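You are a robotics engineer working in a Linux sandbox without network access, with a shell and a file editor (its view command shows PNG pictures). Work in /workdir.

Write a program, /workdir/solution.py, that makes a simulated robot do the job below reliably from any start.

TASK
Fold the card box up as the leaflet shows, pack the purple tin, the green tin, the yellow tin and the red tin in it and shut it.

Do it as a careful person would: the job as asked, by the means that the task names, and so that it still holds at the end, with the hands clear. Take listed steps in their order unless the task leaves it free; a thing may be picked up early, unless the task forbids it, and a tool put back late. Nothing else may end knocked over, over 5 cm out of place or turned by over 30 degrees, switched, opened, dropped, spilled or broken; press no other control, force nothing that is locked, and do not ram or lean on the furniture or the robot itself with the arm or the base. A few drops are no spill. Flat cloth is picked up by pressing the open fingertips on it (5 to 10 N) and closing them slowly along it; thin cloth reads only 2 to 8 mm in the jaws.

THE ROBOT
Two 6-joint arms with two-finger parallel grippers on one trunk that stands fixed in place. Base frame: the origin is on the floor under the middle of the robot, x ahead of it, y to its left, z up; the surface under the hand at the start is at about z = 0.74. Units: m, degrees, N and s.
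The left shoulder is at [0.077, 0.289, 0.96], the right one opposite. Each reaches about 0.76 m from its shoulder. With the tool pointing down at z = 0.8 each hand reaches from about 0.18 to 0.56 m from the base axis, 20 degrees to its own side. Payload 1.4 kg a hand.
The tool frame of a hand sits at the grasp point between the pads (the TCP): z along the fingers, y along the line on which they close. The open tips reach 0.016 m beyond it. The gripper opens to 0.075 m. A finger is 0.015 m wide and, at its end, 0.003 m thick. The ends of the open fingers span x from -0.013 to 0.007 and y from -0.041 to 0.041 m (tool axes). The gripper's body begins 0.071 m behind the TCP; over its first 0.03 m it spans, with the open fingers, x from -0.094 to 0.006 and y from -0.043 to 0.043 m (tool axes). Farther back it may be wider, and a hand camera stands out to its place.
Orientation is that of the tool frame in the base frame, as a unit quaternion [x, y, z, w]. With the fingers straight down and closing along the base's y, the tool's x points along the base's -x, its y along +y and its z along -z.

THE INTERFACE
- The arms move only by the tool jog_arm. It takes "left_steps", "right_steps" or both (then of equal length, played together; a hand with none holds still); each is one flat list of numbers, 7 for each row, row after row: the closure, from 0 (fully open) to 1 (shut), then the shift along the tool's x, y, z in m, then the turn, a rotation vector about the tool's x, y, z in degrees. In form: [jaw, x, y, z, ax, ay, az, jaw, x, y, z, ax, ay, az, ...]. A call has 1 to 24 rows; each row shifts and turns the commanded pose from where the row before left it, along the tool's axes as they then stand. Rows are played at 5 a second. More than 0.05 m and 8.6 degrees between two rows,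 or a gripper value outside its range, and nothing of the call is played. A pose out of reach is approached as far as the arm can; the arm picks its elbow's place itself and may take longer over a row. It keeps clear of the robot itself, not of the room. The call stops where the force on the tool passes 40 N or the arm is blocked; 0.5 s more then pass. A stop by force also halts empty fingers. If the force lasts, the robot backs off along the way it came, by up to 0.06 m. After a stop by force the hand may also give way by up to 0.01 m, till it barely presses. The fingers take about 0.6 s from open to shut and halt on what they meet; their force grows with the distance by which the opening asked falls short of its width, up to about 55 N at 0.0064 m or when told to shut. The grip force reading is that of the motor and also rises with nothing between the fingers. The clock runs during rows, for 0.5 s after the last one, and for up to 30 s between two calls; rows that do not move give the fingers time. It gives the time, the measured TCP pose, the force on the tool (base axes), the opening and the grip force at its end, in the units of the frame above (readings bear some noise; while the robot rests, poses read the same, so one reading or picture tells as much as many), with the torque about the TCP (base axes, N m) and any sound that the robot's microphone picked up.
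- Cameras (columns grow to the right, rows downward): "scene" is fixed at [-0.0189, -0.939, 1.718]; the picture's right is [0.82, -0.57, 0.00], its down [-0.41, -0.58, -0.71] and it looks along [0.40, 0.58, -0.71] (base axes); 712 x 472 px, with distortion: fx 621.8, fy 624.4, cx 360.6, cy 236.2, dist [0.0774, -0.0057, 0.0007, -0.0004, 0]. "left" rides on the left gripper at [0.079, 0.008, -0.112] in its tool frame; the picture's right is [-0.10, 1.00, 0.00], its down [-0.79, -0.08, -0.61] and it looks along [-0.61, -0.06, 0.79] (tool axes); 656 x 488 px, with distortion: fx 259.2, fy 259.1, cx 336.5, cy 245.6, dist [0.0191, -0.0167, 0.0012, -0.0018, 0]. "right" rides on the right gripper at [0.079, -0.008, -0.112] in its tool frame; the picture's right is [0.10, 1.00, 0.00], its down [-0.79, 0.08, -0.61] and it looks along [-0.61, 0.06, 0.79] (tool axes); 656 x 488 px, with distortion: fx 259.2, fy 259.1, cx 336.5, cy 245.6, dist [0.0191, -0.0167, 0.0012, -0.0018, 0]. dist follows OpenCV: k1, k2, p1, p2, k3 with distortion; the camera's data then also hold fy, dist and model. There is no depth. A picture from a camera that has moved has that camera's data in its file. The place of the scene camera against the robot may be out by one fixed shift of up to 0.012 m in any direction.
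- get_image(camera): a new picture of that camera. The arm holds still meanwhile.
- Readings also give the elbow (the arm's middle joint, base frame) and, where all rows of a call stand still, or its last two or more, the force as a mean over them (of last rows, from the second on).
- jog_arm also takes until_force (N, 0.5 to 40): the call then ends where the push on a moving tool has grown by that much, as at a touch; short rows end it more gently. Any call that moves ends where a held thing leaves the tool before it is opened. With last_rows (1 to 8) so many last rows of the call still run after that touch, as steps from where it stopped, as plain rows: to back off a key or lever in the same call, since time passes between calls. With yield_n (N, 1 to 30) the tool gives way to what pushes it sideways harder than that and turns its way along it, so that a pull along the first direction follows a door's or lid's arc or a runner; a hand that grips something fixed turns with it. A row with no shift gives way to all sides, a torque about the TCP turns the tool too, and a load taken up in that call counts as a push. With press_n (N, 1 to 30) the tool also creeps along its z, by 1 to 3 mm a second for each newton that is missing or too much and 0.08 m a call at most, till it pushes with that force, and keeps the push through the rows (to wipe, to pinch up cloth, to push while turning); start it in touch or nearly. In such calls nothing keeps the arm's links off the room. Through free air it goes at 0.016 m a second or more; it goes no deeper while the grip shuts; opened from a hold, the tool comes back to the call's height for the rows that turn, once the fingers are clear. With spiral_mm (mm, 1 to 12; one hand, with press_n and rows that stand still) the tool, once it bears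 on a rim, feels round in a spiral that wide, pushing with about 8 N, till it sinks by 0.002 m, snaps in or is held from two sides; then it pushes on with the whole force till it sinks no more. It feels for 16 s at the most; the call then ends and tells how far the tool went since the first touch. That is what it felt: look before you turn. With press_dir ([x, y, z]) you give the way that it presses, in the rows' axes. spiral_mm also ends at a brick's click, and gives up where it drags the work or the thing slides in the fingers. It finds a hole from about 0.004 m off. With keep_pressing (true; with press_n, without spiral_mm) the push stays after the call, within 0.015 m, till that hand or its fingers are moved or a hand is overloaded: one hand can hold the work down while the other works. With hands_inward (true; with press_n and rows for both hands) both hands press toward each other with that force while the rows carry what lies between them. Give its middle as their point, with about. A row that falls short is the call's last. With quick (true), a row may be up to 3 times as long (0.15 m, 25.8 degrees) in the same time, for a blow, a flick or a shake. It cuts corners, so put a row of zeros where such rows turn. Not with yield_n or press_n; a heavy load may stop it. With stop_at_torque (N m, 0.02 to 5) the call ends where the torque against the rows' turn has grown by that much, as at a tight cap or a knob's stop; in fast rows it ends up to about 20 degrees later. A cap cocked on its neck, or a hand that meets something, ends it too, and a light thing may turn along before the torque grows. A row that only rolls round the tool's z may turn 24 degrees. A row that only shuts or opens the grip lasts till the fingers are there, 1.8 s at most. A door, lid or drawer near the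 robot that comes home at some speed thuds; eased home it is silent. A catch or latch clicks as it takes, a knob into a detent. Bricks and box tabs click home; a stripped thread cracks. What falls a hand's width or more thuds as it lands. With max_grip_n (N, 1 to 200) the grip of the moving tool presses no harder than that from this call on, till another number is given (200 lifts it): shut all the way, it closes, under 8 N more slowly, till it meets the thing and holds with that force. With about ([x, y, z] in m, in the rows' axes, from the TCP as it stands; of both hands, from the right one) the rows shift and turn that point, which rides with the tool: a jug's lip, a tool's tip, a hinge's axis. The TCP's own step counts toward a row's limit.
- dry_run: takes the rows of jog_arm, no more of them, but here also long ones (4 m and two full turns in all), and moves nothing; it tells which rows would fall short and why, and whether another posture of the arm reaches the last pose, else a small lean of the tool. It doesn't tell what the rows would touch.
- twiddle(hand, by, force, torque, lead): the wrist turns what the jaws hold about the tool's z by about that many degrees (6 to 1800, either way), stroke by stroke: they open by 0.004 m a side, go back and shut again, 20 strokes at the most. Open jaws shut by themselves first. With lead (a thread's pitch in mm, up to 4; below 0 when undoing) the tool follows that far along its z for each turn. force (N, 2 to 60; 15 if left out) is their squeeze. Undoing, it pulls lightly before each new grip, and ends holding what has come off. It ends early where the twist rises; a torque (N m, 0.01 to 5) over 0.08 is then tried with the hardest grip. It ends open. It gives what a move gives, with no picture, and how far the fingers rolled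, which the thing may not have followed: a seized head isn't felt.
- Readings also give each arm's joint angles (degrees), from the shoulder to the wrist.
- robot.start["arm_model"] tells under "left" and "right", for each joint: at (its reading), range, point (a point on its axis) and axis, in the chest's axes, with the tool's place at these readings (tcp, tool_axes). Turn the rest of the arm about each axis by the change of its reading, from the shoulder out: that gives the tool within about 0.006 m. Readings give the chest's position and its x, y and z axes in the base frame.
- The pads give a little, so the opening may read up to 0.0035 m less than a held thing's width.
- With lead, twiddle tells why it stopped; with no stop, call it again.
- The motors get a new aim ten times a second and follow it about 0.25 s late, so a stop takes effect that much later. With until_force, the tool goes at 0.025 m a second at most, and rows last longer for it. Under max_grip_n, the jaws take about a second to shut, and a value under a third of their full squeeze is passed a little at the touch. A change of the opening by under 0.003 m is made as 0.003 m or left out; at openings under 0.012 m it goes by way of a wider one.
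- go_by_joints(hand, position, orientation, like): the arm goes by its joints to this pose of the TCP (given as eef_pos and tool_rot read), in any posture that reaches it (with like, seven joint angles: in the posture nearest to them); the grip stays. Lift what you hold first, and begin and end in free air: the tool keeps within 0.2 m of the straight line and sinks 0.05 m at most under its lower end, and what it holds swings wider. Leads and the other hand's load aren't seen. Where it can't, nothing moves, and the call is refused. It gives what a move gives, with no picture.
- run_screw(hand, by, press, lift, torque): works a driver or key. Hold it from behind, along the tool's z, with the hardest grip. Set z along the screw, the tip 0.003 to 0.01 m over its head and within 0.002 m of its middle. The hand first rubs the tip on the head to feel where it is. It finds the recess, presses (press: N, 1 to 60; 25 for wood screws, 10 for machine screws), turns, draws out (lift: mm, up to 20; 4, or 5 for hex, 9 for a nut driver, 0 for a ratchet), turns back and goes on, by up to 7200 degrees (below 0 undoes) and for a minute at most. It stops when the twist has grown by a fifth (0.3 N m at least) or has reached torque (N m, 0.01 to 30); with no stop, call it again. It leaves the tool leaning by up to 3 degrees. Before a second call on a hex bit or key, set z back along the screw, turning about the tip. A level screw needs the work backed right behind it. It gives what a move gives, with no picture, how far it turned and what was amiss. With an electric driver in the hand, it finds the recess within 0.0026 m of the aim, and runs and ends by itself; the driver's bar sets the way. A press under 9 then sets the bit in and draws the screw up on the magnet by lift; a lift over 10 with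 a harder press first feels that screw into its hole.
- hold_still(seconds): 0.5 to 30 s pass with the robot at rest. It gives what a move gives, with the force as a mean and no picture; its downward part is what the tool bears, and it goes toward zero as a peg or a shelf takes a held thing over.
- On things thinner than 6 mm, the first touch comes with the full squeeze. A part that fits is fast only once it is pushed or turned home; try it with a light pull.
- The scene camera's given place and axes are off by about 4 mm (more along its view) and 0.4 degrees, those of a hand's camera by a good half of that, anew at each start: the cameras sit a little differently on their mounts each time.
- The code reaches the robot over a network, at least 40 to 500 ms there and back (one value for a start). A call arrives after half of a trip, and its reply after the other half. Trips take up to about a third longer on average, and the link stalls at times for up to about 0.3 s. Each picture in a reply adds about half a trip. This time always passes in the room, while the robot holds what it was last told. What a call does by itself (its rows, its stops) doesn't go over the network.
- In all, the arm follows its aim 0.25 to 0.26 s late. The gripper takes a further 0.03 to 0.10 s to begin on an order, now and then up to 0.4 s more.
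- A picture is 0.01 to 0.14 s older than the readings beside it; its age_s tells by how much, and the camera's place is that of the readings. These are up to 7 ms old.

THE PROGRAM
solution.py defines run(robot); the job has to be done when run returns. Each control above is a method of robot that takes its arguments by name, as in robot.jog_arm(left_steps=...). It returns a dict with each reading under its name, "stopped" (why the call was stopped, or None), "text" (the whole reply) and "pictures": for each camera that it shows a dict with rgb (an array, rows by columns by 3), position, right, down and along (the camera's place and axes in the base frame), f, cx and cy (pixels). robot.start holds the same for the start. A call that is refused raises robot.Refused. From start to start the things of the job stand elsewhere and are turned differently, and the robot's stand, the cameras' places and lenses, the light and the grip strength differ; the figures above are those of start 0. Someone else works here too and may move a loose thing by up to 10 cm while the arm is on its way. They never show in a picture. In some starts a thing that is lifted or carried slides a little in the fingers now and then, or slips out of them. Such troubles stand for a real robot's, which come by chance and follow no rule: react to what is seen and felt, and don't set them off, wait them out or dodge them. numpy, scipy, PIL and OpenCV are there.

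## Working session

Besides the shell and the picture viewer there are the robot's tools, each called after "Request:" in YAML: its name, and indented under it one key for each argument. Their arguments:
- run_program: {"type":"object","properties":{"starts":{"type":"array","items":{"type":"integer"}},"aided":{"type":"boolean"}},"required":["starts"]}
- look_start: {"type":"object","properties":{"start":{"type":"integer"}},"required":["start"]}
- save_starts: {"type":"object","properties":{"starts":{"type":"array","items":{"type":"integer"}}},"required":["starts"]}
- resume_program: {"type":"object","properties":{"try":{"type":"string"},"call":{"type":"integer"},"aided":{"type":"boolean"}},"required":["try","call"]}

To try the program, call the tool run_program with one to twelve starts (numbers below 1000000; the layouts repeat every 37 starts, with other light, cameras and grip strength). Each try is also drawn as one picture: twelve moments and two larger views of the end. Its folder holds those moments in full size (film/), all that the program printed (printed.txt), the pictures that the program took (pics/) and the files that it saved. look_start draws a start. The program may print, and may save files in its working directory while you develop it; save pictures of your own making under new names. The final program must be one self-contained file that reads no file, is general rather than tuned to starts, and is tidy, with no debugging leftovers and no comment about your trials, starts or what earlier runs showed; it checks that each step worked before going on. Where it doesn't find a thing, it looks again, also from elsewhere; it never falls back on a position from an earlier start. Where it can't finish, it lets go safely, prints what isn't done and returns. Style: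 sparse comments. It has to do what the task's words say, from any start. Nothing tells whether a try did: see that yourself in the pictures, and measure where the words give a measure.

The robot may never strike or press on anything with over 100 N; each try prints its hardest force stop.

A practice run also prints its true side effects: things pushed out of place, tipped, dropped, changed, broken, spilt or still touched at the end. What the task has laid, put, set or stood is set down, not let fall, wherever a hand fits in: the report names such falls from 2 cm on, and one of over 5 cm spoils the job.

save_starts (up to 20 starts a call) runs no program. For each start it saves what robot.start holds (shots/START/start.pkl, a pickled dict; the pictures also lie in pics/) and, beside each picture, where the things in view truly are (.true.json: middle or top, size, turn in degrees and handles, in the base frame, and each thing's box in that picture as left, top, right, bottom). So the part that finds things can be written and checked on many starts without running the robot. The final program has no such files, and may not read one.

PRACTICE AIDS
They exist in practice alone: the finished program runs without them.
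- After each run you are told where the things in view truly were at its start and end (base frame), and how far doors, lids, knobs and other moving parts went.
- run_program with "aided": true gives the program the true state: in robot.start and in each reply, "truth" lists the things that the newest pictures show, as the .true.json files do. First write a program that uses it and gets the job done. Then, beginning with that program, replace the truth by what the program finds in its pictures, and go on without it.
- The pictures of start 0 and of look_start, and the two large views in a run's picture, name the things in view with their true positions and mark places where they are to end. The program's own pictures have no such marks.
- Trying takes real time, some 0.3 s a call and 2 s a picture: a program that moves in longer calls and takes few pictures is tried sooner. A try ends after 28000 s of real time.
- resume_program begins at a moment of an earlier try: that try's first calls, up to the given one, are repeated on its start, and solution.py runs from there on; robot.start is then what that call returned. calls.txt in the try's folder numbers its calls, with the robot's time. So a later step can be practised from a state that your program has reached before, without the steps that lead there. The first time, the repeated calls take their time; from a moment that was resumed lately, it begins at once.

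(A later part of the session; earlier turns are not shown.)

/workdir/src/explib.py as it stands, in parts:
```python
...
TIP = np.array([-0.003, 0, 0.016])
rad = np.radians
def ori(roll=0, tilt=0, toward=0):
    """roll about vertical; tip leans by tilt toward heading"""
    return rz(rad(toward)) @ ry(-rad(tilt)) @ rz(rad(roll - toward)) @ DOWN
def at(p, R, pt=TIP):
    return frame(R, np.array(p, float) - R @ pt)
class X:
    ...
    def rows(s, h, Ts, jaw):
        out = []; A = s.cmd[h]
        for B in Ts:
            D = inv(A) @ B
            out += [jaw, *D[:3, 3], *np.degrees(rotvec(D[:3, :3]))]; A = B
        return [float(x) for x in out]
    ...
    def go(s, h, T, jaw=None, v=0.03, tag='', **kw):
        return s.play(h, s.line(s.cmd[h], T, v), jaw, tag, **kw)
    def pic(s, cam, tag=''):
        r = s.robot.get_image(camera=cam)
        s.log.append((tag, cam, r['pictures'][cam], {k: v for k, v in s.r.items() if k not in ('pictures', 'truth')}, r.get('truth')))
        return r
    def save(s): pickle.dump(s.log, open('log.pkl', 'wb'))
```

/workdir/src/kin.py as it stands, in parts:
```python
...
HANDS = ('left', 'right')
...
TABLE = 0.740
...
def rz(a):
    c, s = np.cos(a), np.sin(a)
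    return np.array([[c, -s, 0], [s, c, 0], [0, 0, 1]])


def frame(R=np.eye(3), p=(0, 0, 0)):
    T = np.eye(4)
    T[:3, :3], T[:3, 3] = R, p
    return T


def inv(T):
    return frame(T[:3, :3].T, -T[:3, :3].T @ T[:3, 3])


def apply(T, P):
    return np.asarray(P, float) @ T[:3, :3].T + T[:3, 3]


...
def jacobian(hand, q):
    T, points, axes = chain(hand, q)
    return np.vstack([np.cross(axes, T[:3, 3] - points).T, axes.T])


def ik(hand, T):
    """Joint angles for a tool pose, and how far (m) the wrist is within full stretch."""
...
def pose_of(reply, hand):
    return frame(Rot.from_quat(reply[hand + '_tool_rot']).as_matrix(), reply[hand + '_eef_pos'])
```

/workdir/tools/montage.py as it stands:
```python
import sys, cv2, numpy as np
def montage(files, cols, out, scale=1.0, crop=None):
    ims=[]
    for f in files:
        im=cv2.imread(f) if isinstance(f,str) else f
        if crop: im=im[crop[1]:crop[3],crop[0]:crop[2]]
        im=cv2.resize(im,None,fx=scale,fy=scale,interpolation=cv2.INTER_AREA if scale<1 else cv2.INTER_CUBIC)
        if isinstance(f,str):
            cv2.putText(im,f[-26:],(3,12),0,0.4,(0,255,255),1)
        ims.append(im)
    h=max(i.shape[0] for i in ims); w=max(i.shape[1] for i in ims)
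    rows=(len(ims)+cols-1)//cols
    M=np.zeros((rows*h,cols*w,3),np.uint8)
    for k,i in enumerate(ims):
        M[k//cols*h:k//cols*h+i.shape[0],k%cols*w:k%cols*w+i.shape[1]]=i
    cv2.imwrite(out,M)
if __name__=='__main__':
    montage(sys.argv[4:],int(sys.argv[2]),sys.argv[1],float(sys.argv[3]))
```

Request:
run_program:
  starts: [1]

```text
start 1: the program ran to its end; ended at 262 s after 186 calls; force stops 0; side effects: none; picture: runs/004_start1/film.png
truly, at the start (base frame, m): card box middle [0.372, -0.068, 0.741], turned 170.0 degrees; purple tin middle [0.247, 0.244, 0.75], turned 68.0 degrees; card box inside top [0.372, -0.07, 0.743], turned 170.0 degrees; green tin middle [0.344, 0.269, 0.75], turned -8.0 degrees; yellow tin middle [0.422, 0.243, 0.75], turned -84.0 degrees; red tin middle [0.509, 0.229, 0.75], turned -97.0 degrees; card box right side middle [0.262, -0.049, 0.741], turned to 0.0 degrees (shut 90.0, open 0.0); card box right front ear middle [0.281, 0.061, 0.741], turned to -0.0 degrees (shut 90.0, open 0.0); card box front wall middle [0.392, 0.042, 0.741], turned to -0.0 degrees (shut 90.0, open 0.0); card box wall top middle [0.396, 0.071, 0.741], turned to -0.0 degrees (shut 90.0, open 0.0); card box right back ear middle [0.243, -0.16, 0.741], turned to 0.0 degrees (shut 90.0, open 0.0); card box inner wall middle [0.401, 0.099, 0.741], turned to -0.0 degrees (shut 90.0, open 0.0); card box back wall middle [0.353, -0.179, 0.741], turned to -0.0 degrees (shut 90.0, open 0.0); card box left side middle [0.483, -0.087, 0.741], turned to 0.0 degrees (shut 90.0, open 0.0); card box left front ear middle [0.502, 0.023, 0.741], turned to -0.0 degrees (shut 90.0, open 0.0); card box right lid wing middle [0.234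, -0.27, 0.741], turned to 0.0 degrees (shut 90.0, open 0.0)
truly, at the end (base frame, m): card box middle [0.372, -0.068, 0.742], turned 170.0 degrees; purple tin middle [0.247, 0.244, 0.75], turned 68.0 degrees; card box inside top [0.372, -0.07, 0.743], turned 170.0 degrees; green tin middle [0.344, 0.269, 0.75], turned -8.0 degrees; yellow tin middle [0.422, 0.243, 0.75], turned -84.0 degrees; red tin middle [0.509, 0.229, 0.75], turned -97.0 degrees; card box front wall middle [0.391, 0.042, 0.742], turned to 0.0 degrees (shut 90.0, open 0.0); card box right side middle [0.262, -0.049, 0.742], turned to 0.0 degrees (shut 90.0, open 0.0); card box wall top middle [0.396, 0.071, 0.742], turned to -0.0 degrees (shut 90.0, open 0.0); card box left side middle [0.483, -0.087, 0.742], turned to 0.0 degrees (shut 90.0, open 0.0); card box right front ear middle [0.281, 0.062, 0.742], turned to -0.0 degrees (shut 90.0, open 0.0); card box inner wall middle [0.401, 0.099, 0.742], turned to -0.0 degrees (shut 90.0, open 0.0); card box back wall middle [0.353, -0.179, 0.742], turned to 0.0 degrees (shut 90.0, open 0.0); card box left front ear middle [0.502, 0.023, 0.742], turned to -0.0 degrees (shut 90.0, open 0.0); card box right back ear middle [0.243, -0.159, 0.742], turned to 0.0 degrees (shut 90.0, open 0.0); card box left back ear middle [0.464, -0.198, 0.742], turned to 0.0 degrees (shut 90.0, open 0.0)
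truly, parts that move: card box right side turns from 90 (shut) to 0 (open) degrees: 0 at the start, 0 to 0 on the way, 0 at the end; card box right front ear turns from 90 (shut) to 0 (open) degrees: -0 at the start, -0 to -0 on the way, -0 at the end; card box front wall turns from 90 (shut) to 0 (open) degrees: -0 at the start, -0 to -0 on the way, 0 at the end; card box wall top turns from 90 (shut) to 0 (open) degrees: -0 at the start, -0 to -0 on the way, -0 at the end; card box right back ear turns from 90 (shut) to 0 (open) degrees: 0 at the start, 0 to 0 on the way, 0 at the end; card box inner wall turns from 90 (shut) to 0 (open) degrees: -0 at the start, -0 to -0 on the way, -0 at the end; card box back wall turns from 90 (shut) to 0 (open) degrees: -0 at the start, -0 to -0 on the way, 0 at the end; card box left side turns from 90 (shut) to 0 (open) degrees: 0 at the start, 0 to 0 on the way, 0 at the end
left 0.76 [-1.  -1.3 21. ] [-0.2, 0.1, 1.2]
left 0.755 [-1. -1. 15.] [-0.5, 0.4, 1.3]
left 0.75 [-1.1 -1.1  9.5] [-0.1, 0.5, 1.0]
left 0.745 [-0.9 -1.3  5.3] [-1.0, -0.2, 1.0]
left 0.74 [-1.3 -0.9  1. ] [-0.4, 0.9, 2.7]
left 0.735 [-1.7 -1.  -0.3] [-1.1, 2.0, 11.6]
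left 0.73 [-2.7 -1.6 -1.5] [2.2, -0.2, 18.9]
left 0.725 [-3.3 -1.5 -2.4] [0.3, 2.1, 23.1]
left 0.72 [-5.1 -0.2 -4.3] [1.4, 2.3, 27.6]
left 0.715 [-6.4  0.8 -7.9] [1.5, 1.5, 29.8]
left 0.725 [-4.  -1.1 -3. ] [2.9, 0.1, 23.4]
left 0.73 [-3.  -2.  -1.6] [3.8, -0.5, 18.2]
left 0.735 [-2.6 -1.9 -0.4] [4.2, -1.7, 13.1]
left 0.74 [-2.4 -2.2  0.8] [3.2, -2.1, 7.1]
left 0.745 [-2.4 -2.1  1.8] [0.9, -2.3, 3.1]
left 0.75 [-1.1 -0.1  3. ] [0.3, -1.0, -1.2]
left 0.755 [-0.5 -0.4  7.9] [0.9, 0.2, -1.1]
left 0.76 [-0.9 -1.2 12.5] [1.4, 0.1, -1.1]
right 0.76 [ 0.5 -2.4 21.2] [0.5, 0.7, 1.9]
right 0.755 [-0.1 -1.5 16.2] [-0.1, -0.1, 1.4]
right 0.75 [-0.8 -1.7 10.8] [-0.9, -0.2, 1.0]
right 0.745 [-0.7 -2.3  5.7] [-0.5, -0.3, 1.2]
right 0.74 [-0.8 -2.2  1.6] [-0.6, 0.0, 3.8]
right 0.735 [-1.6 -1.8  0.2] [-0.9, -2.0, 12.4]
right 0.73 [-2.2 -1.4 -0.6] [-0.7, -1.5, 18.3]
right 0.725 [-3.  -1.7 -2. ] [2.6, -2.5, 26.4]
right 0.72 [-5.4 -3.4 -4.7] [1.8, -2.7, 29.8]
right 0.715 [-6.7 -4.1 -7.7] [3.1, -2.0, 32.8]
right 0.725 [-4.8 -2.6 -2.6] [5.0, -1.4, 24.9]
right 0.73 [-2.7 -1.3 -0.9] [3.8, -0.2, 21.3]
right 0.735 [-2.3 -1.1  0. ] [2.9, 0.4, 14.0]
right 0.74 [-2.2 -1.1  1.3] [1.6, -0.7, 9.1]
right 0.745 [-1.8 -1.1  2.3] [3.3, 1.5, 1.5]
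right 0.75 [-1.2 -0.7  5. ] [2.4, 1.6, -1.6]
right 0.755 [-1.3 -0.5  9.7] [0.9, 0.4, -1.5]
right 0.76 [-1.  -0.7 14.5] [0.9, 1.1, -0.8]
```

```bash
cd /workdir; ls runs/004_start1; python3 - <<'E'
import sys,pickle; sys.path.insert(0,'/workdir/src')
from kin import *
np.set_printoptions(linewidth=200,suppress=True)
L=pickle.load(open('runs/004_start1/log.pkl','rb'))
for h in HANDS:
    E=[];last=None
    for e in L:
        if e[1]!=h or len(e)==5: continue
        tag,_,part,r=e
        qc=ik(h,part[-1])[0]; qm=ik(h,pose_of(r,h))[0]
        if tag=='rand': d=qc-ik(h,part[max(0,len(part)-3)])[0]; e0=qc-qm
        tau=jacobian(h,qm).T@np.r_[r[h+'_wrist_force'],r[h+'_moment']]
        if tag=='still':
            E.append((np.degrees(d),np.degrees(e0),np.degrees(qc-qm),tau))
        if tag=='press' and h=='right': print(np.degrees(qc-qm).round(2),tau.round(2))
    E=np.array(E)
    if h=='right':
        for e in E[:10]: print(e[0].round(1),e[1].round(2),e[2].round(2),e[3].round(2))
    print(h,'lag',(E[:,2]*np.sign(E[:,0])).mean(0).round(2),(E[:,2]*np.sign(E[:,0])).std(0).round(2),'mean',E[:,2].mean(0).round(2))
    print('kp',[np.polyfit(np.radians(E[:,2,j]),E[:,3,j],1).round(2) for j in range(6)])
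E
```

```text
calls.txt
film
film.png
log.pkl
pics
printed.txt
solution.py
left lag [0.03 0.28 0.11 0.31 0.43 0.58] [0.09 0.31 0.42 0.43 0.37 0.16] mean [ 0.03 -0.28  0.32 -0.34  0.2   0.03]
kp [array([ 8.85, -0.04]), array([5.83, 0.29]), array([-7.47,  0.25]), array([16.19,  0.2 ]), array([-3.44,  0.01]), array([-2.02,  0.01])]
[ 0.19  0.36  0.38 -1.1  -0.29 -0.27] [ 0.08 -0.84 -0.61 -0.08 -0.05  0.03]
[ 0.03  0.44  0.24 -0.96 -0.36 -0.32] [-0.05 -0.47 -0.17  0.13  0.01  0.05]
[ 0.02  0.46  0.08 -0.91 -0.29 -0.33] [ 0.16 -0.22  0.12  0.24 -0.1   0.01]
[ 0.09  0.52 -0.05 -0.83 -0.29 -0.26] [-0.02 -0.35 -0.01  0.18 -0.01  0.05]
[ 0.07  0.63 -0.04 -0.96 -0.29 -0.28] [ 0.12 -1.38 -0.53  0.24 -0.13  0.04]
[ 0.06  1.02  0.12 -1.61 -0.06 -0.28] [-0.35 -4.43 -1.57  0.88 -0.11 -0.11]
[ 0.13  1.42  0.36 -2.4   0.33 -0.1 ] [-0.29 -6.79 -2.79  1.   -0.33 -0.05]
[ 0.24  1.75  0.6  -3.26  0.7   0.02] [ -1.47 -10.33  -4.98   0.82  -0.06  -0.1 ]
[ 0.26  1.99  0.61 -4.18  0.77  0.04] [ -1.31 -11.42  -5.21   1.2   -0.19  -0.11]
[ 0.24  2.16  0.73 -4.88  0.8   0.02] [ -1.5  -12.84  -6.2    1.02  -0.24  -0.03]
[ 0.22  1.57  0.7  -3.68  0.79  0.11] [ -1.78 -10.19  -5.56   0.24   0.1   -0.04]
[ 0.3   1.29  0.47 -2.53  0.88  0.08] [-1.08 -8.8  -4.9   0.1  -0.12 -0.  ]
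[ 0.32  0.84  0.28 -1.73  0.9   0.1 ] [-0.67 -5.89 -3.45 -0.07 -0.12  0.03]
[ 0.29  0.44  0.08 -1.04  0.83  0.18] [-0.68 -3.72 -2.    0.09  0.03  0.01]
[ 0.27  0.1  -0.26 -0.18  0.69  0.15] [-0.4  -1.28 -1.56 -0.79  0.06  0.04]
[ 0.17 -0.18 -0.26  0.22  0.46  0.17] [-0.18  0.03 -0.78 -0.77  0.04  0.09]
[ 0.1  -0.14 -0.39  0.4   0.39  0.22] [-0.11  0.35 -0.12 -0.33  0.08  0.01]
[ 0.16 -0.17 -0.39  0.43  0.39  0.16] [ 0.09 -0.   -0.4  -0.41 -0.05  0.05]
[ 4.8  8.2 -6.3 -3.4  0.3  5.6] [-0.26  0.13 -0.26 -0.53  0.12  0.77] [-0.21  0.05 -0.22 -0.24  0.21  0.34] [ 0.03  0.32  1.1   0.85  0.01 -0.1 ]
[ -2.   -6.2   4.5  -1.8  -0.5 -17.7] [-0.26  0.05 -0.26 -0.54  0.02 -2.24] [-0.3   0.07 -0.33 -0.29  0.01 -0.94] [ 0.23  0.24 -0.21 -0.32 -0.12 -0.01]
[ 0.8 -3.7  5.  -3.4 -1.7 16.3] [ 0.15 -0.11 -0.04 -0.82 -0.55  1.86] [ 0.16  0.06 -0.27 -0.22 -0.4   0.38] [-0.35 -0.14 -0.9  -0.64  0.11  0.13]
[-1.  -0.5  2.6 -4.3  3.4 -5.7] [-0.07 -0.1   0.05 -1.05  0.73 -0.93] [-0.14 -0.09  0.03 -0.64  0.34 -0.56] [-0.11 -0.01 -0.41 -0.32 -0.01  0.06]
[ 1.  -0.4  4.5 -4.7 -0.7 -9.8] [ 0.27  0.28 -0.37 -0.9  -0.3  -1.17] [ 0.22  0.23 -0.3  -0.67 -0.18 -0.18] [-0.24  0.35  0.38  0.16  0.16 -0.01]
[ 0.3  2.7 -4.8  2.9 -2.9  7.1] [ 0.22  0.83 -1.03  1.31 -0.71  1.28] [ 0.36  0.66 -0.82  0.69 -0.21  0.63] [-0.22 -0.02  0.59  0.5   0.16 -0.14]
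[  3.8  -6.9   8.9  -6.    5.  -12.2] [ 0.32  0.02  0.13 -1.58  1.31 -1.74] [ 0.19  0.52 -0.52 -0.24  0.85 -0.46] [ 0.12 -0.07 -0.64 -0.49 -0.06  0.03]
[-0.8  3.7 -1.9 -0.8 -4.2  1.9] [ 0.    0.66 -0.45 -0.36 -0.61  0.48] [-0.03  0.47 -0.42 -0.1  -0.42  0.32] [ 0.06  0.38  1.02  0.74  0.01 -0.06]
[-2.4  0.8 -2.7  3.  -0.2 -3.8] [ 0.05  0.54 -0.54  0.87 -0.46 -0.75] [ 0.16  0.53 -0.33  0.44 -0.43 -0.43] [ 0.18  0.56  1.17  0.72 -0.09  0.04]
[ 3.5  2.6 -1.1  0.1  3.7 10. ] [ 0.15  0.64 -0.79  0.14  1.12  1.53] [ 0.07  0.52 -0.66  0.06  0.54  0.46] [-0.28 -0.13  0.86  0.73  0.13 -0.16]
right lag [0.08 0.18 0.07 0.45 0.42 0.46] [0.14 0.37 0.39 0.25 0.21 0.19] mean [ 0.05  0.32 -0.32 -0.18  0.09 -0.04]
kp [array([-27.05,  -0.03]), array([-1.62,  0.03]), array([-72.49,  -0.32]), array([32.38,  0.19]), array([-7.94,  0.05]), array([-2.54, -0.02])]
```

```bash
cd /workdir
python3 - <<'E'
import sys; sys.path.insert(0,'/workdir/tools')
from dev import *; from montage import montage
ims=[]
for s in (4,7,18,26,30,33):
    im=cv2.imread(f'shots/{s}/pics/000_right.png')[:300].astype(np.float32)
    F=np.log(im[...,2]+8)-np.log(im[...,0]+8)
    ims+= [im.astype(np.uint8),cv2.cvtColor(np.clip(F*130+50,0,255).astype(np.uint8),cv2.COLOR_GRAY2BGR)]
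montage(ims,4,'tmp/m.png',0.7)
E
```

```text
(no output)
```

View /workdir/tmp/m.png

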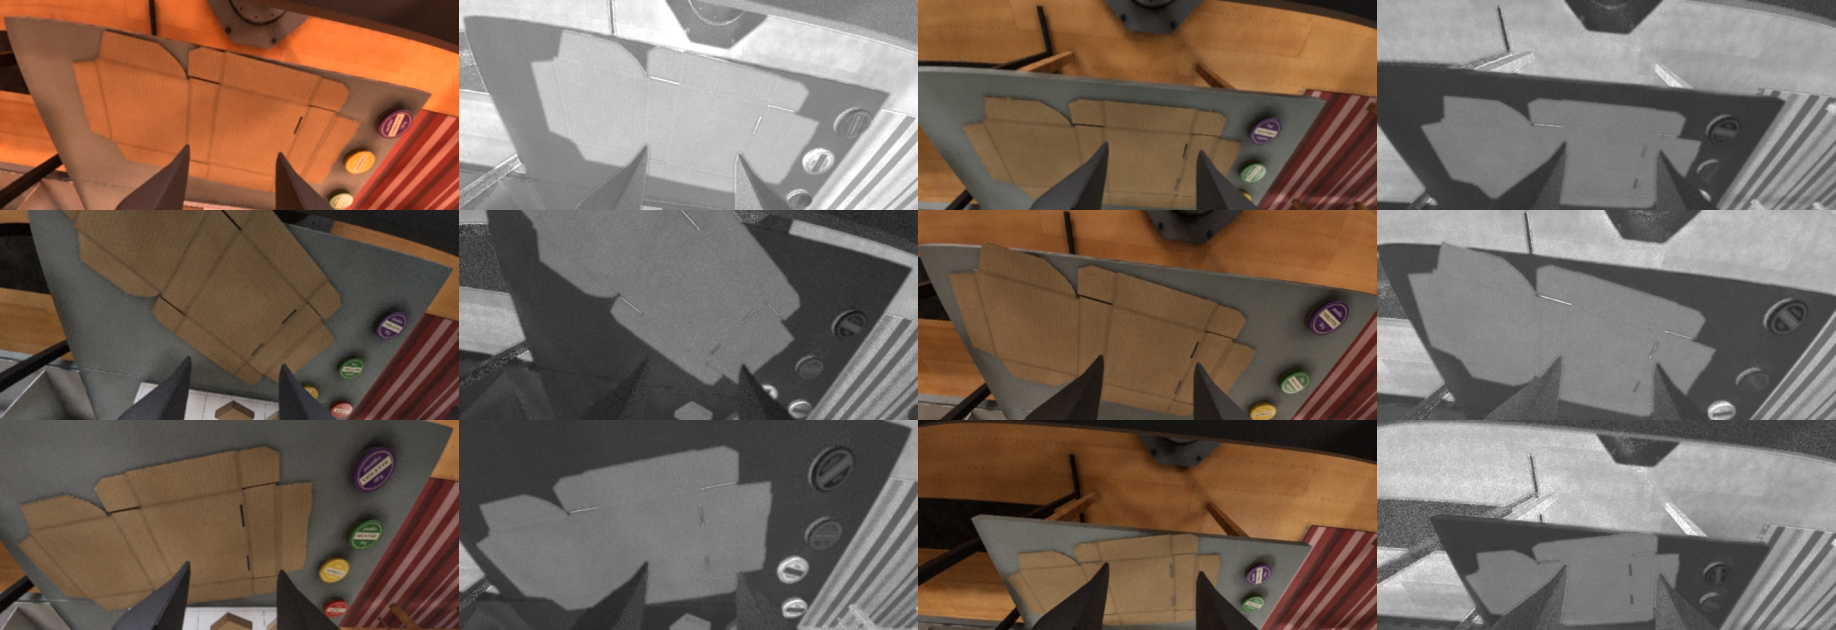

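```bash
cd /workdir; cat >> src/explib.py <<'E'
def truthbox(r):
    t = [t for t in r['truth'] if t['name'] == 'card box'][0]
    return frame(rz(rad(t['yaw'] - 180)), [*t['centre'][:2], TABLE])
ABBR = lambda n: ''.join(w[0] for w in n.split()[2:]) + (n.split()[-1][1] if len(n.split()) < 4 else '')
def state(r):
    o = []
    for t in r.get('truth') or []:
        if t['name'] == 'card box': o.insert(0, 'box%s %s t%s' % (t['centre'], t['yaw'], t['tilt']))
        elif 'now' in t and abs(t['now']) > 0.5: o.append('%s=%d' % (ABBR(t['name']), t['now']))
    return ' '.join(o)
E
cat > tmp/e2.py <<'E'
def run(robot):
    x=X(robot); B=truthbox(robot.start)
    def P(p,R,pt=TIP): return B@at(np.array(p)/1000,R,pt)
    def show(h,tag,pt=TIP,cam=None):
        r=x.pic(cam or h,tag)
        print(tag,(apply(inv(B)@pose_of(x.r,h),pt)*1000).round(1),x.r[h+'_wrist_force'],state(r))
    RL=ori(-90,20,-90)
    x.go('right',P([-110,-60,150],ori(90)),0)
    x.go('left',P([0,60,60],RL),1); x.go('left',P([0,60,-6],RL),v=0.01); show('left','hold')
    R=ori(90,6,0); PAD=np.array([-0.003,0,0.016])
    PAD[1]=0.0375 if (R@[0,1,0])[0]<0 else -0.0375
    x.go('right',P([-155,-30,30],R,PAD)); x.go('right',P([-155,-30,-4],R,PAD),v=0.01); show('right','down',PAD)
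    x.go('right',P([-125,-30,-3],R,PAD),v=0.005); show('right','push',PAD)
    for p in ([-122,-30,3],[-120,-30,8],[-118,-30,15],[-112,-30,22],[-100,-30,25],[-90,-30,25],[-80,-30,25],[-70,-30,25]):
        x.go('right',P(p,R,PAD),v=0.003); show('right',str(p),PAD)
    for p in ([-90,-30,25],[-110,-30,25],[-150,-30,25]):
        x.go('right',P(p,R,PAD),v=0.005); show('right',str(p),PAD)
    x.go('right',P([-150,-30,80],R,PAD)); show('right','up',PAD)
    robot.hold_still(seconds=10); show('right','wait',PAD)
    x.save()
E
cat src/kin.py src/explib.py tmp/e2.py > solution.py
```

```text
(no output)
```

Request:
run_program:
  starts: [1]
  aided: true

```text
start 1: the program ran to its end; ended at 47 s after 35 calls; force stops 0; side effects: tin box is still touched; picture: runs/005_start1/film.png
truly, at the start (base frame, m): card box middle [0.372, -0.068, 0.741], turned 170.0 degrees; purple tin middle [0.247, 0.244, 0.75], turned 68.0 degrees; card box inside top [0.372, -0.07, 0.743], turned 170.0 degrees; green tin middle [0.344, 0.269, 0.75], turned -8.0 degrees; yellow tin middle [0.422, 0.243, 0.75], turned -84.0 degrees; red tin middle [0.509, 0.229, 0.75], turned -97.0 degrees; card box right side middle [0.262, -0.049, 0.741], turned to 0.0 degrees (shut 90.0, open 0.0); card box right front ear middle [0.281, 0.061, 0.741], turned to -0.0 degrees (shut 90.0, open 0.0); card box front wall middle [0.392, 0.042, 0.741], turned to -0.0 degrees (shut 90.0, open 0.0); card box wall top middle [0.396, 0.071, 0.741], turned to -0.0 degrees (shut 90.0, open 0.0); card box right back ear middle [0.243, -0.16, 0.741], turned to 0.0 degrees (shut 90.0, open 0.0); card box inner wall middle [0.401, 0.099, 0.741], turned to -0.0 degrees (shut 90.0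, open 0.0); card box back wall middle [0.353, -0.179, 0.741], turned to -0.0 degrees (shut 90.0, open 0.0); card box left side middle [0.483, -0.087, 0.741], turned to 0.0 degrees (shut 90.0, open 0.0); card box left front ear middle [0.502, 0.023, 0.741], turned to -0.0 degrees (shut 90.0, open 0.0); card box right lid wing middle [0.234, -0.27, 0.741], turned to 0.0 degrees (shut 90.0, open 0.0)
truly, at the end (base frame, m): card box middle [0.373, -0.069, 0.742], turned 170.0 degrees; purple tin middle [0.247, 0.244, 0.75], turned 68.0 degrees; card box inside top [0.373, -0.071, 0.743], turned 170.0 degrees; green tin middle [0.344, 0.269, 0.75], turned -8.0 degrees; red tin middle [0.509, 0.229, 0.75], turned -97.0 degrees; card box front wall middle [0.392, 0.042, 0.741], turned to 0.0 degrees (shut 90.0, open 0.0); card box wall top middle [0.397, 0.07, 0.742], turned to -0.0 degrees (shut 90.0, open 0.0); card box right side middle [0.263, -0.05, 0.742], turned to 1.4 degrees (shut 90.0, open 0.0); card box inner wall middle [0.401, 0.098, 0.742], turned to -0.0 degrees (shut 90.0, open 0.0); card box right back ear middle [0.244, -0.161, 0.742], turned to 0.0 degrees (shut 90.0, open 0.0); card box left front ear middle [0.502, 0.024, 0.742], turned to 0.0 degrees (shut 90.0, open 0.0); card box right front ear middle [0.281, 0.061, 0.742], turned to -0.0 degrees (shut 90.0, open 0.0); card box left side middle [0.484, -0.087, 0.742], turned to 0.0 degrees (shut 90.0, open 0.0); card box back wall middle [0.355, -0.18, 0.742], turned to -0.0 degrees (shut 90.0, open 0.0); card box right lid wing middle [0.236, -0.272, 0.741], turned to 0.0 degrees (shut 90.0, open 0.0); card box left back ear middle [0.465, -0.198, 0.742], turned to 0.0 degrees (shut 90.0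, open 0.0)
truly, parts that move: card box right side turns from 90 (shut) to 0 (open) degrees: 0 at the start, 0 to 1.4 on the way, 1.4 at the end; card box right front ear turns from 90 (shut) to 0 (open) degrees: -0 at the start, -0 to -0 on the way, -0 at the end; card box front wall turns from 90 (shut) to 0 (open) degrees: -0 at the start, -0 to -0 on the way, 0 at the end; card box wall top turns from 90 (shut) to 0 (open) degrees: -0 at the start, -0 to -0 on the way, -0 at the end; card box right back ear turns from 90 (shut) to 0 (open) degrees: 0 at the start, 0 to 0 on the way, 0 at the end; card box inner wall turns from 90 (shut) to 0 (open) degrees: -0 at the start, -0 to -0 on the way, -0 at the end; card box back wall turns from 90 (shut) to 0 (open) degrees: -0 at the start, -0 to -0 on the way, -0 at the end; card box left side turns from 90 (shut) to 0 (open) degrees: 0 at the start, 0 to 0 on the way, 0 at the end
hold [-1.9 63.2  6.4] [-2.4, 4.2, 23.3] box[0.372, -0.068, 0.741] 170.0 t0
down [-158.3  -33.     1.5] [0.7, 0.2, 16.7] box[0.372, -0.068, 0.741] 170.0 t0
push [-144.3  -36.3    3.6] [-7.3, 2.2, 13.8] box[0.373, -0.069, 0.741] 170.0 t0
[-122, -30, 3] [-144.1  -36.5    3.6] [-7.7, 2.1, 15.5] box[0.373, -0.069, 0.741] 170.0 t0
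[-120, -30, 8] [-144.1  -36.5    3.6] [-8.2, 2.4, 15.1] box[0.373, -0.069, 0.741] 170.0 t0
[-118, -30, 15] [-144.   -36.5    3.6] [-7.9, 1.6, 15.0] box[0.373, -0.069, 0.741] 170.0 t0
[-112, -30, 22] [-143.9  -36.5    3.6] [-6.9, 1.6, 14.7] box[0.373, -0.069, 0.741] 170.0 t0
[-100, -30, 25] [-143.8  -36.5    3.6] [-7.4, 1.2, 14.6] box[0.373, -0.069, 0.741] 170.0 t0
[-90, -30, 25] [-143.7  -36.6    3.6] [-7.5, 1.4, 13.9] box[0.373, -0.069, 0.741] 170.0 t0
[-80, -30, 25] [-143.7  -36.5    3.4] [-7.6, 2.2, 14.5] box[0.373, -0.069, 0.741] 170.0 t0
STOP  None ['right hand out of reach, approached as far as the arm can: row 3 (row 3: the arm would meet the other arm; short by 0.003 m and 0.0 degrees)']
[-70, -30, 25] [-143.5  -36.6    3.4] [-6.8, 2.2, 15.4] box[0.373, -0.069, 0.741] 170.0 t0
STOP  None ['right hand out of reach, approached as far as the arm can: row 1 (row 1: the arm would meet the other arm; short by 0.005 m and 0.0 degrees)']
[-90, -30, 25] [-143.5  -36.6    3.3] [-7.6, 1.9, 13.4] box[0.373, -0.069, 0.741] 170.0 t0
STOP  None ['right hand out of reach, approached as far as the arm can: row 1 (row 1: the arm would meet the other arm; short by 0.004 m and 0.0 degrees)']
[-110, -30, 25] [-143.4  -36.6    3.3] [-7.6, 0.8, 13.8] box[0.373, -0.069, 0.741] 170.0 t0
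[-150, -30, 25] [-136.8  -25.6   17. ] [1.4, 1.7, -1.2] box[0.373, -0.069, 0.742] 171.0 t0 rs=1
STOP  None ['right hand out of reach, approached as far as the arm can: row 2 (row 2: the arm would meet the other arm; short by 0.006 m and 0.0 degrees)']
up [-135.9  -21.6   64.2] [0.2, -0.7, -1.0] box[0.373, -0.069, 0.742] 171.0 t0 rs=1
wait [-135.9  -21.6   64.2] [0.2, -0.7, -1.0] box[0.373, -0.069, 0.742] 170.0 t0 rs=1
```

```bash
cd /workdir; R=runs/005_start1; ls $R/pics/*.png | wc -l; python3 tools/montage.py tmp/m.png 3 0.8 $(ls $R/pics/*right.png | sed -n '2p;3p;7p') $R/pics/00[1-9]_left.png $R/film/05* $R/film/11*; python3 - <<'E'
import sys,pickle; sys.path.insert(0,'/workdir/src')
from kin import *
np.set_printoptions(linewidth=200,suppress=True)
L=pickle.load(open('runs/005_start1/log.pkl','rb'))
for e in L:
    if len(e)==5: continue
    tag,h,part,r=e
    qc=ik(h,part[-1])[0]; qm=ik(h,pose_of(r,h))[0]
    print(h[0],len(part),r['time'],np.degrees(qm).round(1),np.degrees(qc-qm).round(1),r[h+'_moment'])
print(L[7][3]['text'][-600:])
E
```

```text
19
r 10 2.7 [ 49.3   9.8 110.8  60.1  -0.3 -28.6] [-0.1  0.1  0.  -0.9  0.3 -2.2] [0.03, 0.01, -0.02]
l 13 6.0 [-41.   39.6  88.6  41.6  16.3  55.5] [-0.1  0.5 -0.6 -0.4  0.7  1.8] [0.07, -0.04, 0.04]
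l 7 8.2 [-41.2  46.1  90.8  33.4  16.3  56.6] [ 0.   1.4  0.9 -3.3  0.7  0.7] [0.11, 0.01, -0.05]
r 5 10.3 [ 56.   24.7 121.   33.    4.8 -24.5] [ 0.1  0.4  0.2 -1.6  0.7  0.4] [-0.01, 0.03, 0.0]
r 4 11.9 [ 56.1  29.9 122.4  26.2   4.9 -24.2] [-0.1  0.7  0.3 -2.   0.5  0.2] [0.22, 0.64, -0.05]
r 7 14.4 [ 52.   31.6 119.3  29.5   2.6 -26.3] [-0.7  0.8 -0.  -4.   2.6 -2.4] [-0.08, -0.38, 0.07]
r 3 16.1 [ 52.   31.6 119.3  29.5   2.6 -26.5] [-1.1 -0.  -0.7 -2.6  2.6 -2.7] [-0.02, -0.43, 0.05]
r 2 17.5 [ 52.   31.6 119.3  29.5   2.6 -26.5] [-1.4 -0.7 -1.1 -1.5  2.6 -3. ] [-0.04, -0.4, 0.03]
r 3 19.2 [ 52.   31.6 119.3  29.5   2.6 -26.5] [-1.7 -1.6 -1.7 -0.   2.6 -3.3] [0.04, -0.4, 0.06]
r 4 21.1 [ 52.   31.6 119.3  29.5   2.6 -26.6] [-2.5 -2.2 -2.8  1.6  2.5 -4.1] [-0.02, -0.36, 0.07]
r 5 23.2 [ 52.   31.6 119.2  29.5   2.6 -26.6] [-4.2 -1.7 -4.7  2.8  2.5 -5.8] [-0.02, -0.4, 0.06]
r 4 25.1 [ 52.   31.7 119.1  29.7   2.7 -26.5] [-5.6 -0.9 -6.1  3.1  2.3 -7.2] [0.0, -0.4, 0.08]
r 4 27.0 [ 52.   31.8 119.1  29.7   2.7 -26.5] [-7.   0.  -7.6  3.7  2.2 -8.6] [0.05, -0.43, 0.09]
r 4 28.7 [ 52.   31.8 119.1  29.7   2.7 -26.6] [-8.2  1.  -9.3  4.2  2.1 -9.8] [-0.02, -0.41, 0.05]
r 12 30.0 [ 52.   31.7 119.2  29.5   2.7 -26.6] [-5.6 -0.8 -6.2  3.3  2.3 -7.2] [0.01, -0.39, 0.06]
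r 9 31.3 [ 52.   31.7 119.2  29.5   2.7 -26.6] [-2.8 -2.6 -3.2  2.3  2.4 -4.4] [-0.02, -0.4, 0.07]
r 6 33.6 [ 55.   26.9 121.7  26.2   7.5 -27.2] [ 0.3 -0.8 -0.8  4.2 -2.1  2.3] [0.01, 0.05, 0.06]
r 2 35.1 [ 55.2  19.6 118.8  35.1   7.7 -27. ] [ 0.  -1.  -2.4  7.3 -2.2  2.1] [0.03, -0.01, 0.03]
rce: 41.3
left_joint angles: [41.2, 46.1, 0.0, 91.0, 33.1, 73.6, -56.5]
left_elbow: [0.218, 0.1621, 1.1429]
right_eef_pos: [0.2592, -0.0886, 0.7611]
right_tool_rot: [-0.632, 0.775, -0.023, 0.002]
right_wrist_force: [-7.3, 2.2, 13.8]
right_moment: [-0.08, -0.38, 0.07]
right_grip_width: 0.0744
right_gripper_force: 0.0
right_joint angles: [52.1, 31.6, 0.0, 119.3, 29.4, 92.6, -26.4]
right_elbow: [0.157, -0.1749, 1.185]
right joints allow a turn about the tool's z of: [0.0, -40.0]
chest position: [-0.0005, 0.0003, 0.9599]
chest axes: [[1.0, 0.0, 0.0006], [0.0, 1.0, -0.0002], [-0.0006, 0.0002, 1.0]]
```

View /workdir/tmp/m.png

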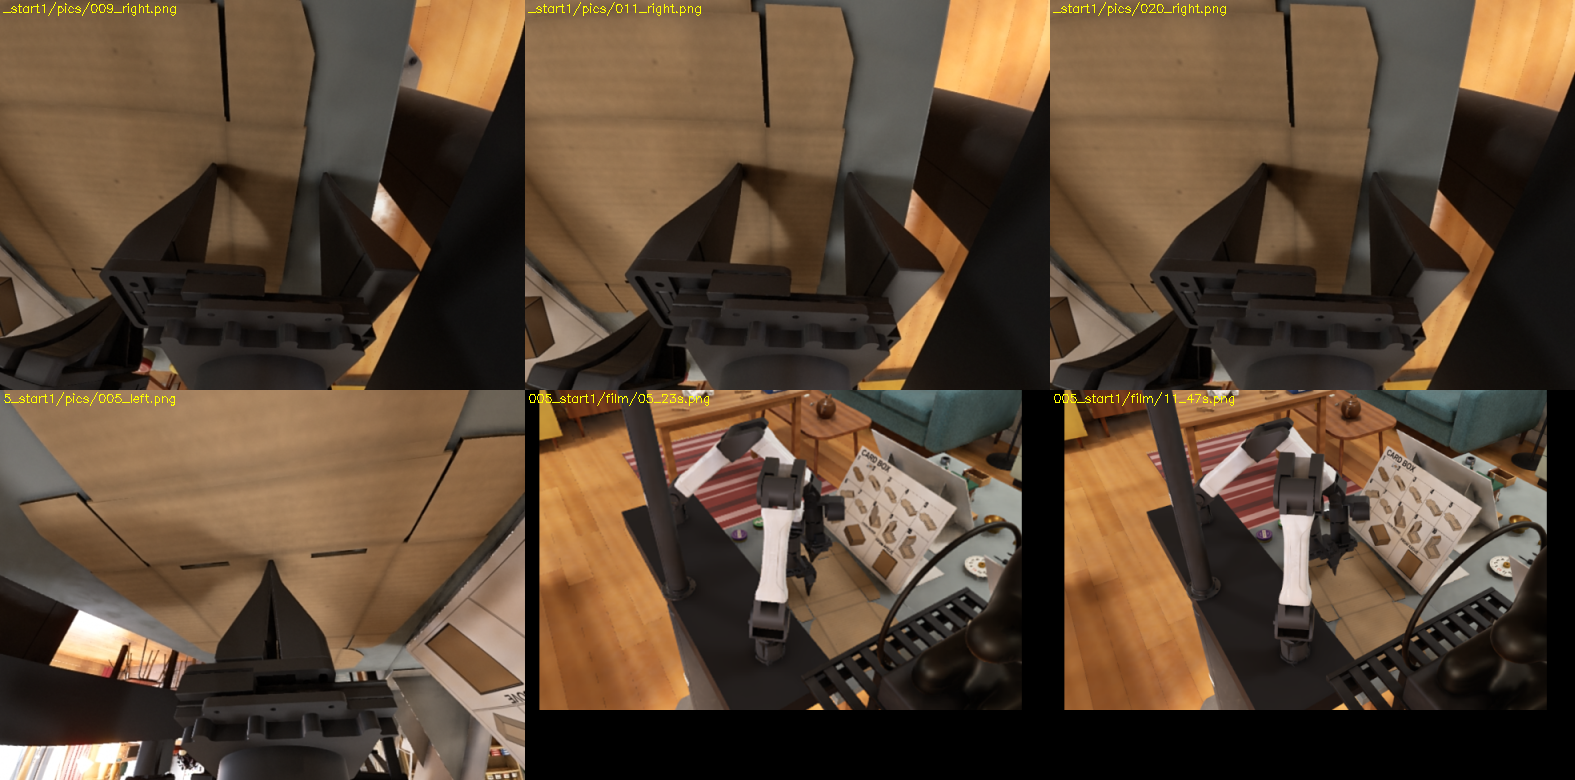

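```bash
cd /workdir
cat > tmp/e2.py <<'E'
def run(robot):
    x=X(robot); B=truthbox(robot.start)
    def P(p,R,pt=TIP): return B@at(np.array(p)/1000,R,pt)
    def show(h,tag,pt=TIP,cam=None):
        r=x.pic(cam or h,tag)
        print(tag,(apply(inv(B)@pose_of(x.r,h),pt)*1000).round(1),x.r[h+'_wrist_force'],state(r))
    RL=ori(-90,35,-90)
    x.go('right',P([-110,-60,150],ori(90)),0)
    x.go('left',P([40,70,60],RL),1); x.go('left',P([40,70,-4],RL),v=0.01); show('left','hold')
    R=ori(90,6,0); PAD=np.array([-0.003,0,0.016])
    PAD[1]=0.0375 if (R@[0,1,0])[0]<0 else -0.0375
    Y=-50
    x.go('right',P([-148,Y,30],R,PAD)); x.go('right',P([-148,Y,0],R,PAD),v=0.01); show('right','down',PAD)
    for p in ([-135,Y,2],[-120,Y,2],[-118,Y,6],[-116,Y,10],[-114,Y,15],[-110,Y,22],[-100,Y,25],[-90,Y,25],[-80,Y,25],[-70,Y,25]):
        x.go('right',P(p,R,PAD),v=0.004); show('right',str(p),PAD)
    for p in ([-90,Y,25],[-110,Y,25],[-150,Y,25]):
        x.go('right',P(p,R,PAD),v=0.005); show('right',str(p),PAD)
    x.go('right',P([-150,Y,80],R,PAD)); show('right','up',PAD)
    robot.hold_still(seconds=10); show('right','wait',PAD)
    x.save()
E
cat src/kin.py src/explib.py tmp/e2.py > solution.py
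```

```text
(no output)
```

Request:
run_program:
  starts: [1]
  aided: true

```text
start 1: the program ran to its end; ended at 48 s after 37 calls; force stops 0; side effects: tin box is still touched; tin box front is still touched; picture: runs/006_start1/film.png
truly, at the start (base frame, m): card box middle [0.372, -0.068, 0.741], turned 170.0 degrees; purple tin middle [0.247, 0.244, 0.75], turned 68.0 degrees; card box inside top [0.372, -0.07, 0.743], turned 170.0 degrees; green tin middle [0.344, 0.269, 0.75], turned -8.0 degrees; yellow tin middle [0.422, 0.243, 0.75], turned -84.0 degrees; red tin middle [0.509, 0.229, 0.75], turned -97.0 degrees; card box right side middle [0.262, -0.049, 0.741], turned to 0.0 degrees (shut 90.0, open 0.0); card box right front ear middle [0.281, 0.061, 0.741], turned to -0.0 degrees (shut 90.0, open 0.0); card box front wall middle [0.392, 0.042, 0.741], turned to -0.0 degrees (shut 90.0, open 0.0); card box wall top middle [0.396, 0.071, 0.741], turned to -0.0 degrees (shut 90.0, open 0.0); card box right back ear middle [0.243, -0.16, 0.741], turned to 0.0 degrees (shut 90.0, open 0.0); card box inner wall middle [0.401, 0.099, 0.741], turned to -0.0 degrees (shut 90.0, open 0.0); card box back wall middle [0.353, -0.179, 0.741], turned to -0.0 degrees (shut 90.0, open 0.0); card box left side middle [0.483, -0.087, 0.741], turned to 0.0 degrees (shut 90.0, open 0.0); card box left front ear middle [0.502, 0.023, 0.741], turned to -0.0 degrees (shut 90.0, open 0.0); card box right lid wing middle [0.234, -0.27, 0.741], turned to 0.0 degrees (shut 90.0, open 0.0)
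truly, at the end (base frame, m): card box middle [0.379, -0.079, 0.742], turned 175.0 degrees; purple tin middle [0.247, 0.244, 0.75], turned 68.0 degrees; card box inside top [0.379, -0.081, 0.743], turned 175.0 degrees; green tin middle [0.344, 0.269, 0.75], turned -8.0 degrees; red tin middle [0.509, 0.229, 0.75], turned -97.0 degrees; card box front wall middle [0.388, 0.033, 0.742], turned to 0.0 degrees (shut 90.0, open 0.0); card box left front ear middle [0.5, 0.024, 0.742], turned to 0.0 degrees (shut 90.0, open 0.0); card box wall top middle [0.391, 0.061, 0.742], turned to -0.0 degrees (shut 90.0, open 0.0); card box inner wall middle [0.393, 0.09, 0.742], turned to -0.0 degrees (shut 90.0, open 0.0); card box right side middle [0.268, -0.07, 0.742], turned to 0.0 degrees (shut 90.0, open 0.0); card box left side middle [0.491, -0.088, 0.742], turned to 0.0 degrees (shut 90.0, open 0.0); card box right back ear middle [0.259, -0.181, 0.742], turned to -0.0 degrees (shut 90.0, open 0.0); card box right front ear middle [0.277, 0.042, 0.742], turned to 0.0 degrees (shut 90.0, open 0.0); card box back wall middle [0.37, -0.191, 0.742], turned to -0.1 degrees (shut 90.0, open 0.0); box leaflet middle [0.627, -0.041, 0.873], turned -93.0 degrees; card box right lid wing middle [0.26, -0.293, 0.742], turned to 0.0 degrees (shut 90.0, open 0.0)
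truly, parts that move: card box right side turns from 90 (shut) to 0 (open) degrees: 0 at the start, 0 to 0 on the way, 0 at the end; card box right front ear turns from 90 (shut) to 0 (open) degrees: -0 at the start, -0 to -0 on the way, 0 at the end; card box front wall turns from 90 (shut) to 0 (open) degrees: -0 at the start, -0 to -0 on the way, 0 at the end; card box wall top turns from 90 (shut) to 0 (open) degrees: -0 at the start, -0 to -0 on the way, -0 at the end; card box right back ear turns from 90 (shut) to 0 (open) degrees: 0 at the start, 0 to 0 on the way, -0 at the end; card box inner wall turns from 90 (shut) to 0 (open) degrees: -0 at the start, -0 to -0 on the way, -0 at the end; card box back wall turns from 90 (shut) to 0 (open) degrees: -0 at the start, -0.1 to -0 on the way, -0.1 at the end; card box left side turns from 90 (shut) to 0 (open) degrees: 0 at the start, 0 to 0 on the way, 0 at the end
hold [48.2 70.6  8.4] [-0.3, 6.5, 16.9] box[0.372, -0.068, 0.742] 170.0 t0
down [-151.3  -51.7    1.9] [-0.3, 0.0, 6.8] box[0.372, -0.069, 0.742] 170.0 t0
[-135, -50, 2] [-138.5  -50.3    2.5] [-2.3, -1.1, 0.6] box[0.373, -0.069, 0.742] 170.0 t0
[-120, -50, 2] [-128.1  -55.4    3.1] [-2.9, -1.8, 0.6] box[0.378, -0.076, 0.742] 174.0 t0
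[-118, -50, 6] [-125.1  -53.5    4.4] [-0.9, 0.3, -1.6] box[0.38, -0.078, 0.742] 175.0 t0
[-116, -50, 10] [-119.5  -50.9    8. ] [0.7, 0.2, -1.7] box[0.38, -0.078, 0.742] 176.0 t0
[-114, -50, 15] [-116.   -48.5   12.7] [-0.8, 0.6, -1.8] box[0.38, -0.078, 0.742] 176.0 t0
[-110, -50, 22] [-112.   -48.7   20.3] [-1.2, 0.2, -1.1] box[0.38, -0.078, 0.742] 176.0 t0
[-100, -50, 25] [-101.9  -47.8   24.8] [-1.4, -1.5, 0.1] box[0.38, -0.079, 0.742] 176.0 t0
[-90, -50, 25] [-90.7 -47.5  25.3] [-1.6, -1.1, 0.6] box[0.38, -0.079, 0.742] 176.0 t0
[-80, -50, 25] [-80.7 -47.2  25.9] [-0.6, -1.1, 0.1] box[0.38, -0.079, 0.742] 176.0 t0
[-70, -50, 25] [-70.4 -47.4  25.2] [-2.5, -1.2, -0.4] box[0.38, -0.079, 0.742] 176.0 t0
[-90, -50, 25] [-92.2 -51.5  23.9] [1.7, 2.1, -1.0] box[0.38, -0.079, 0.742] 176.0 t0
[-110, -50, 25] [-112.7  -51.6   24.3] [1.5, 1.9, -0.6] box[0.38, -0.079, 0.742] 176.0 t0
[-150, -50, 25] [-152.4  -51.6   24.5] [0.6, 1.6, -1.0] box[0.38, -0.079, 0.742] 175.0 t0
up [-149.   -44.5   76.4] [-0.2, 0.2, -0.7] box[0.38, -0.079, 0.742] 175.0 t0
wait [-149.   -44.5   76.4] [-0.2, 0.2, -0.7] box[0.379, -0.079, 0.742] 175.0 t0
```

```bash
cd /workdir; python3 - <<'E'
s=open('tmp/e2.py').read()
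s=s.replace("x.go('left',P([40,70,60],RL),1); x.go('left',P([40,70,-4],RL),v=0.01)","x.go('left',P([40,65,60],RL),0); x.go('left',P([40,65,-6],RL),v=0.01)")
s=s.replace("Y=-50","Y=-30").replace("[-120,Y,2],[-118,Y,6]","[-120,Y,2],[-119,Y,4],[-118,Y,6]")
open('tmp/e2.py','w').write(s)
E
cat src/kin.py src/explib.py tmp/e2.py > solution.py
```

```text
(no output)
```

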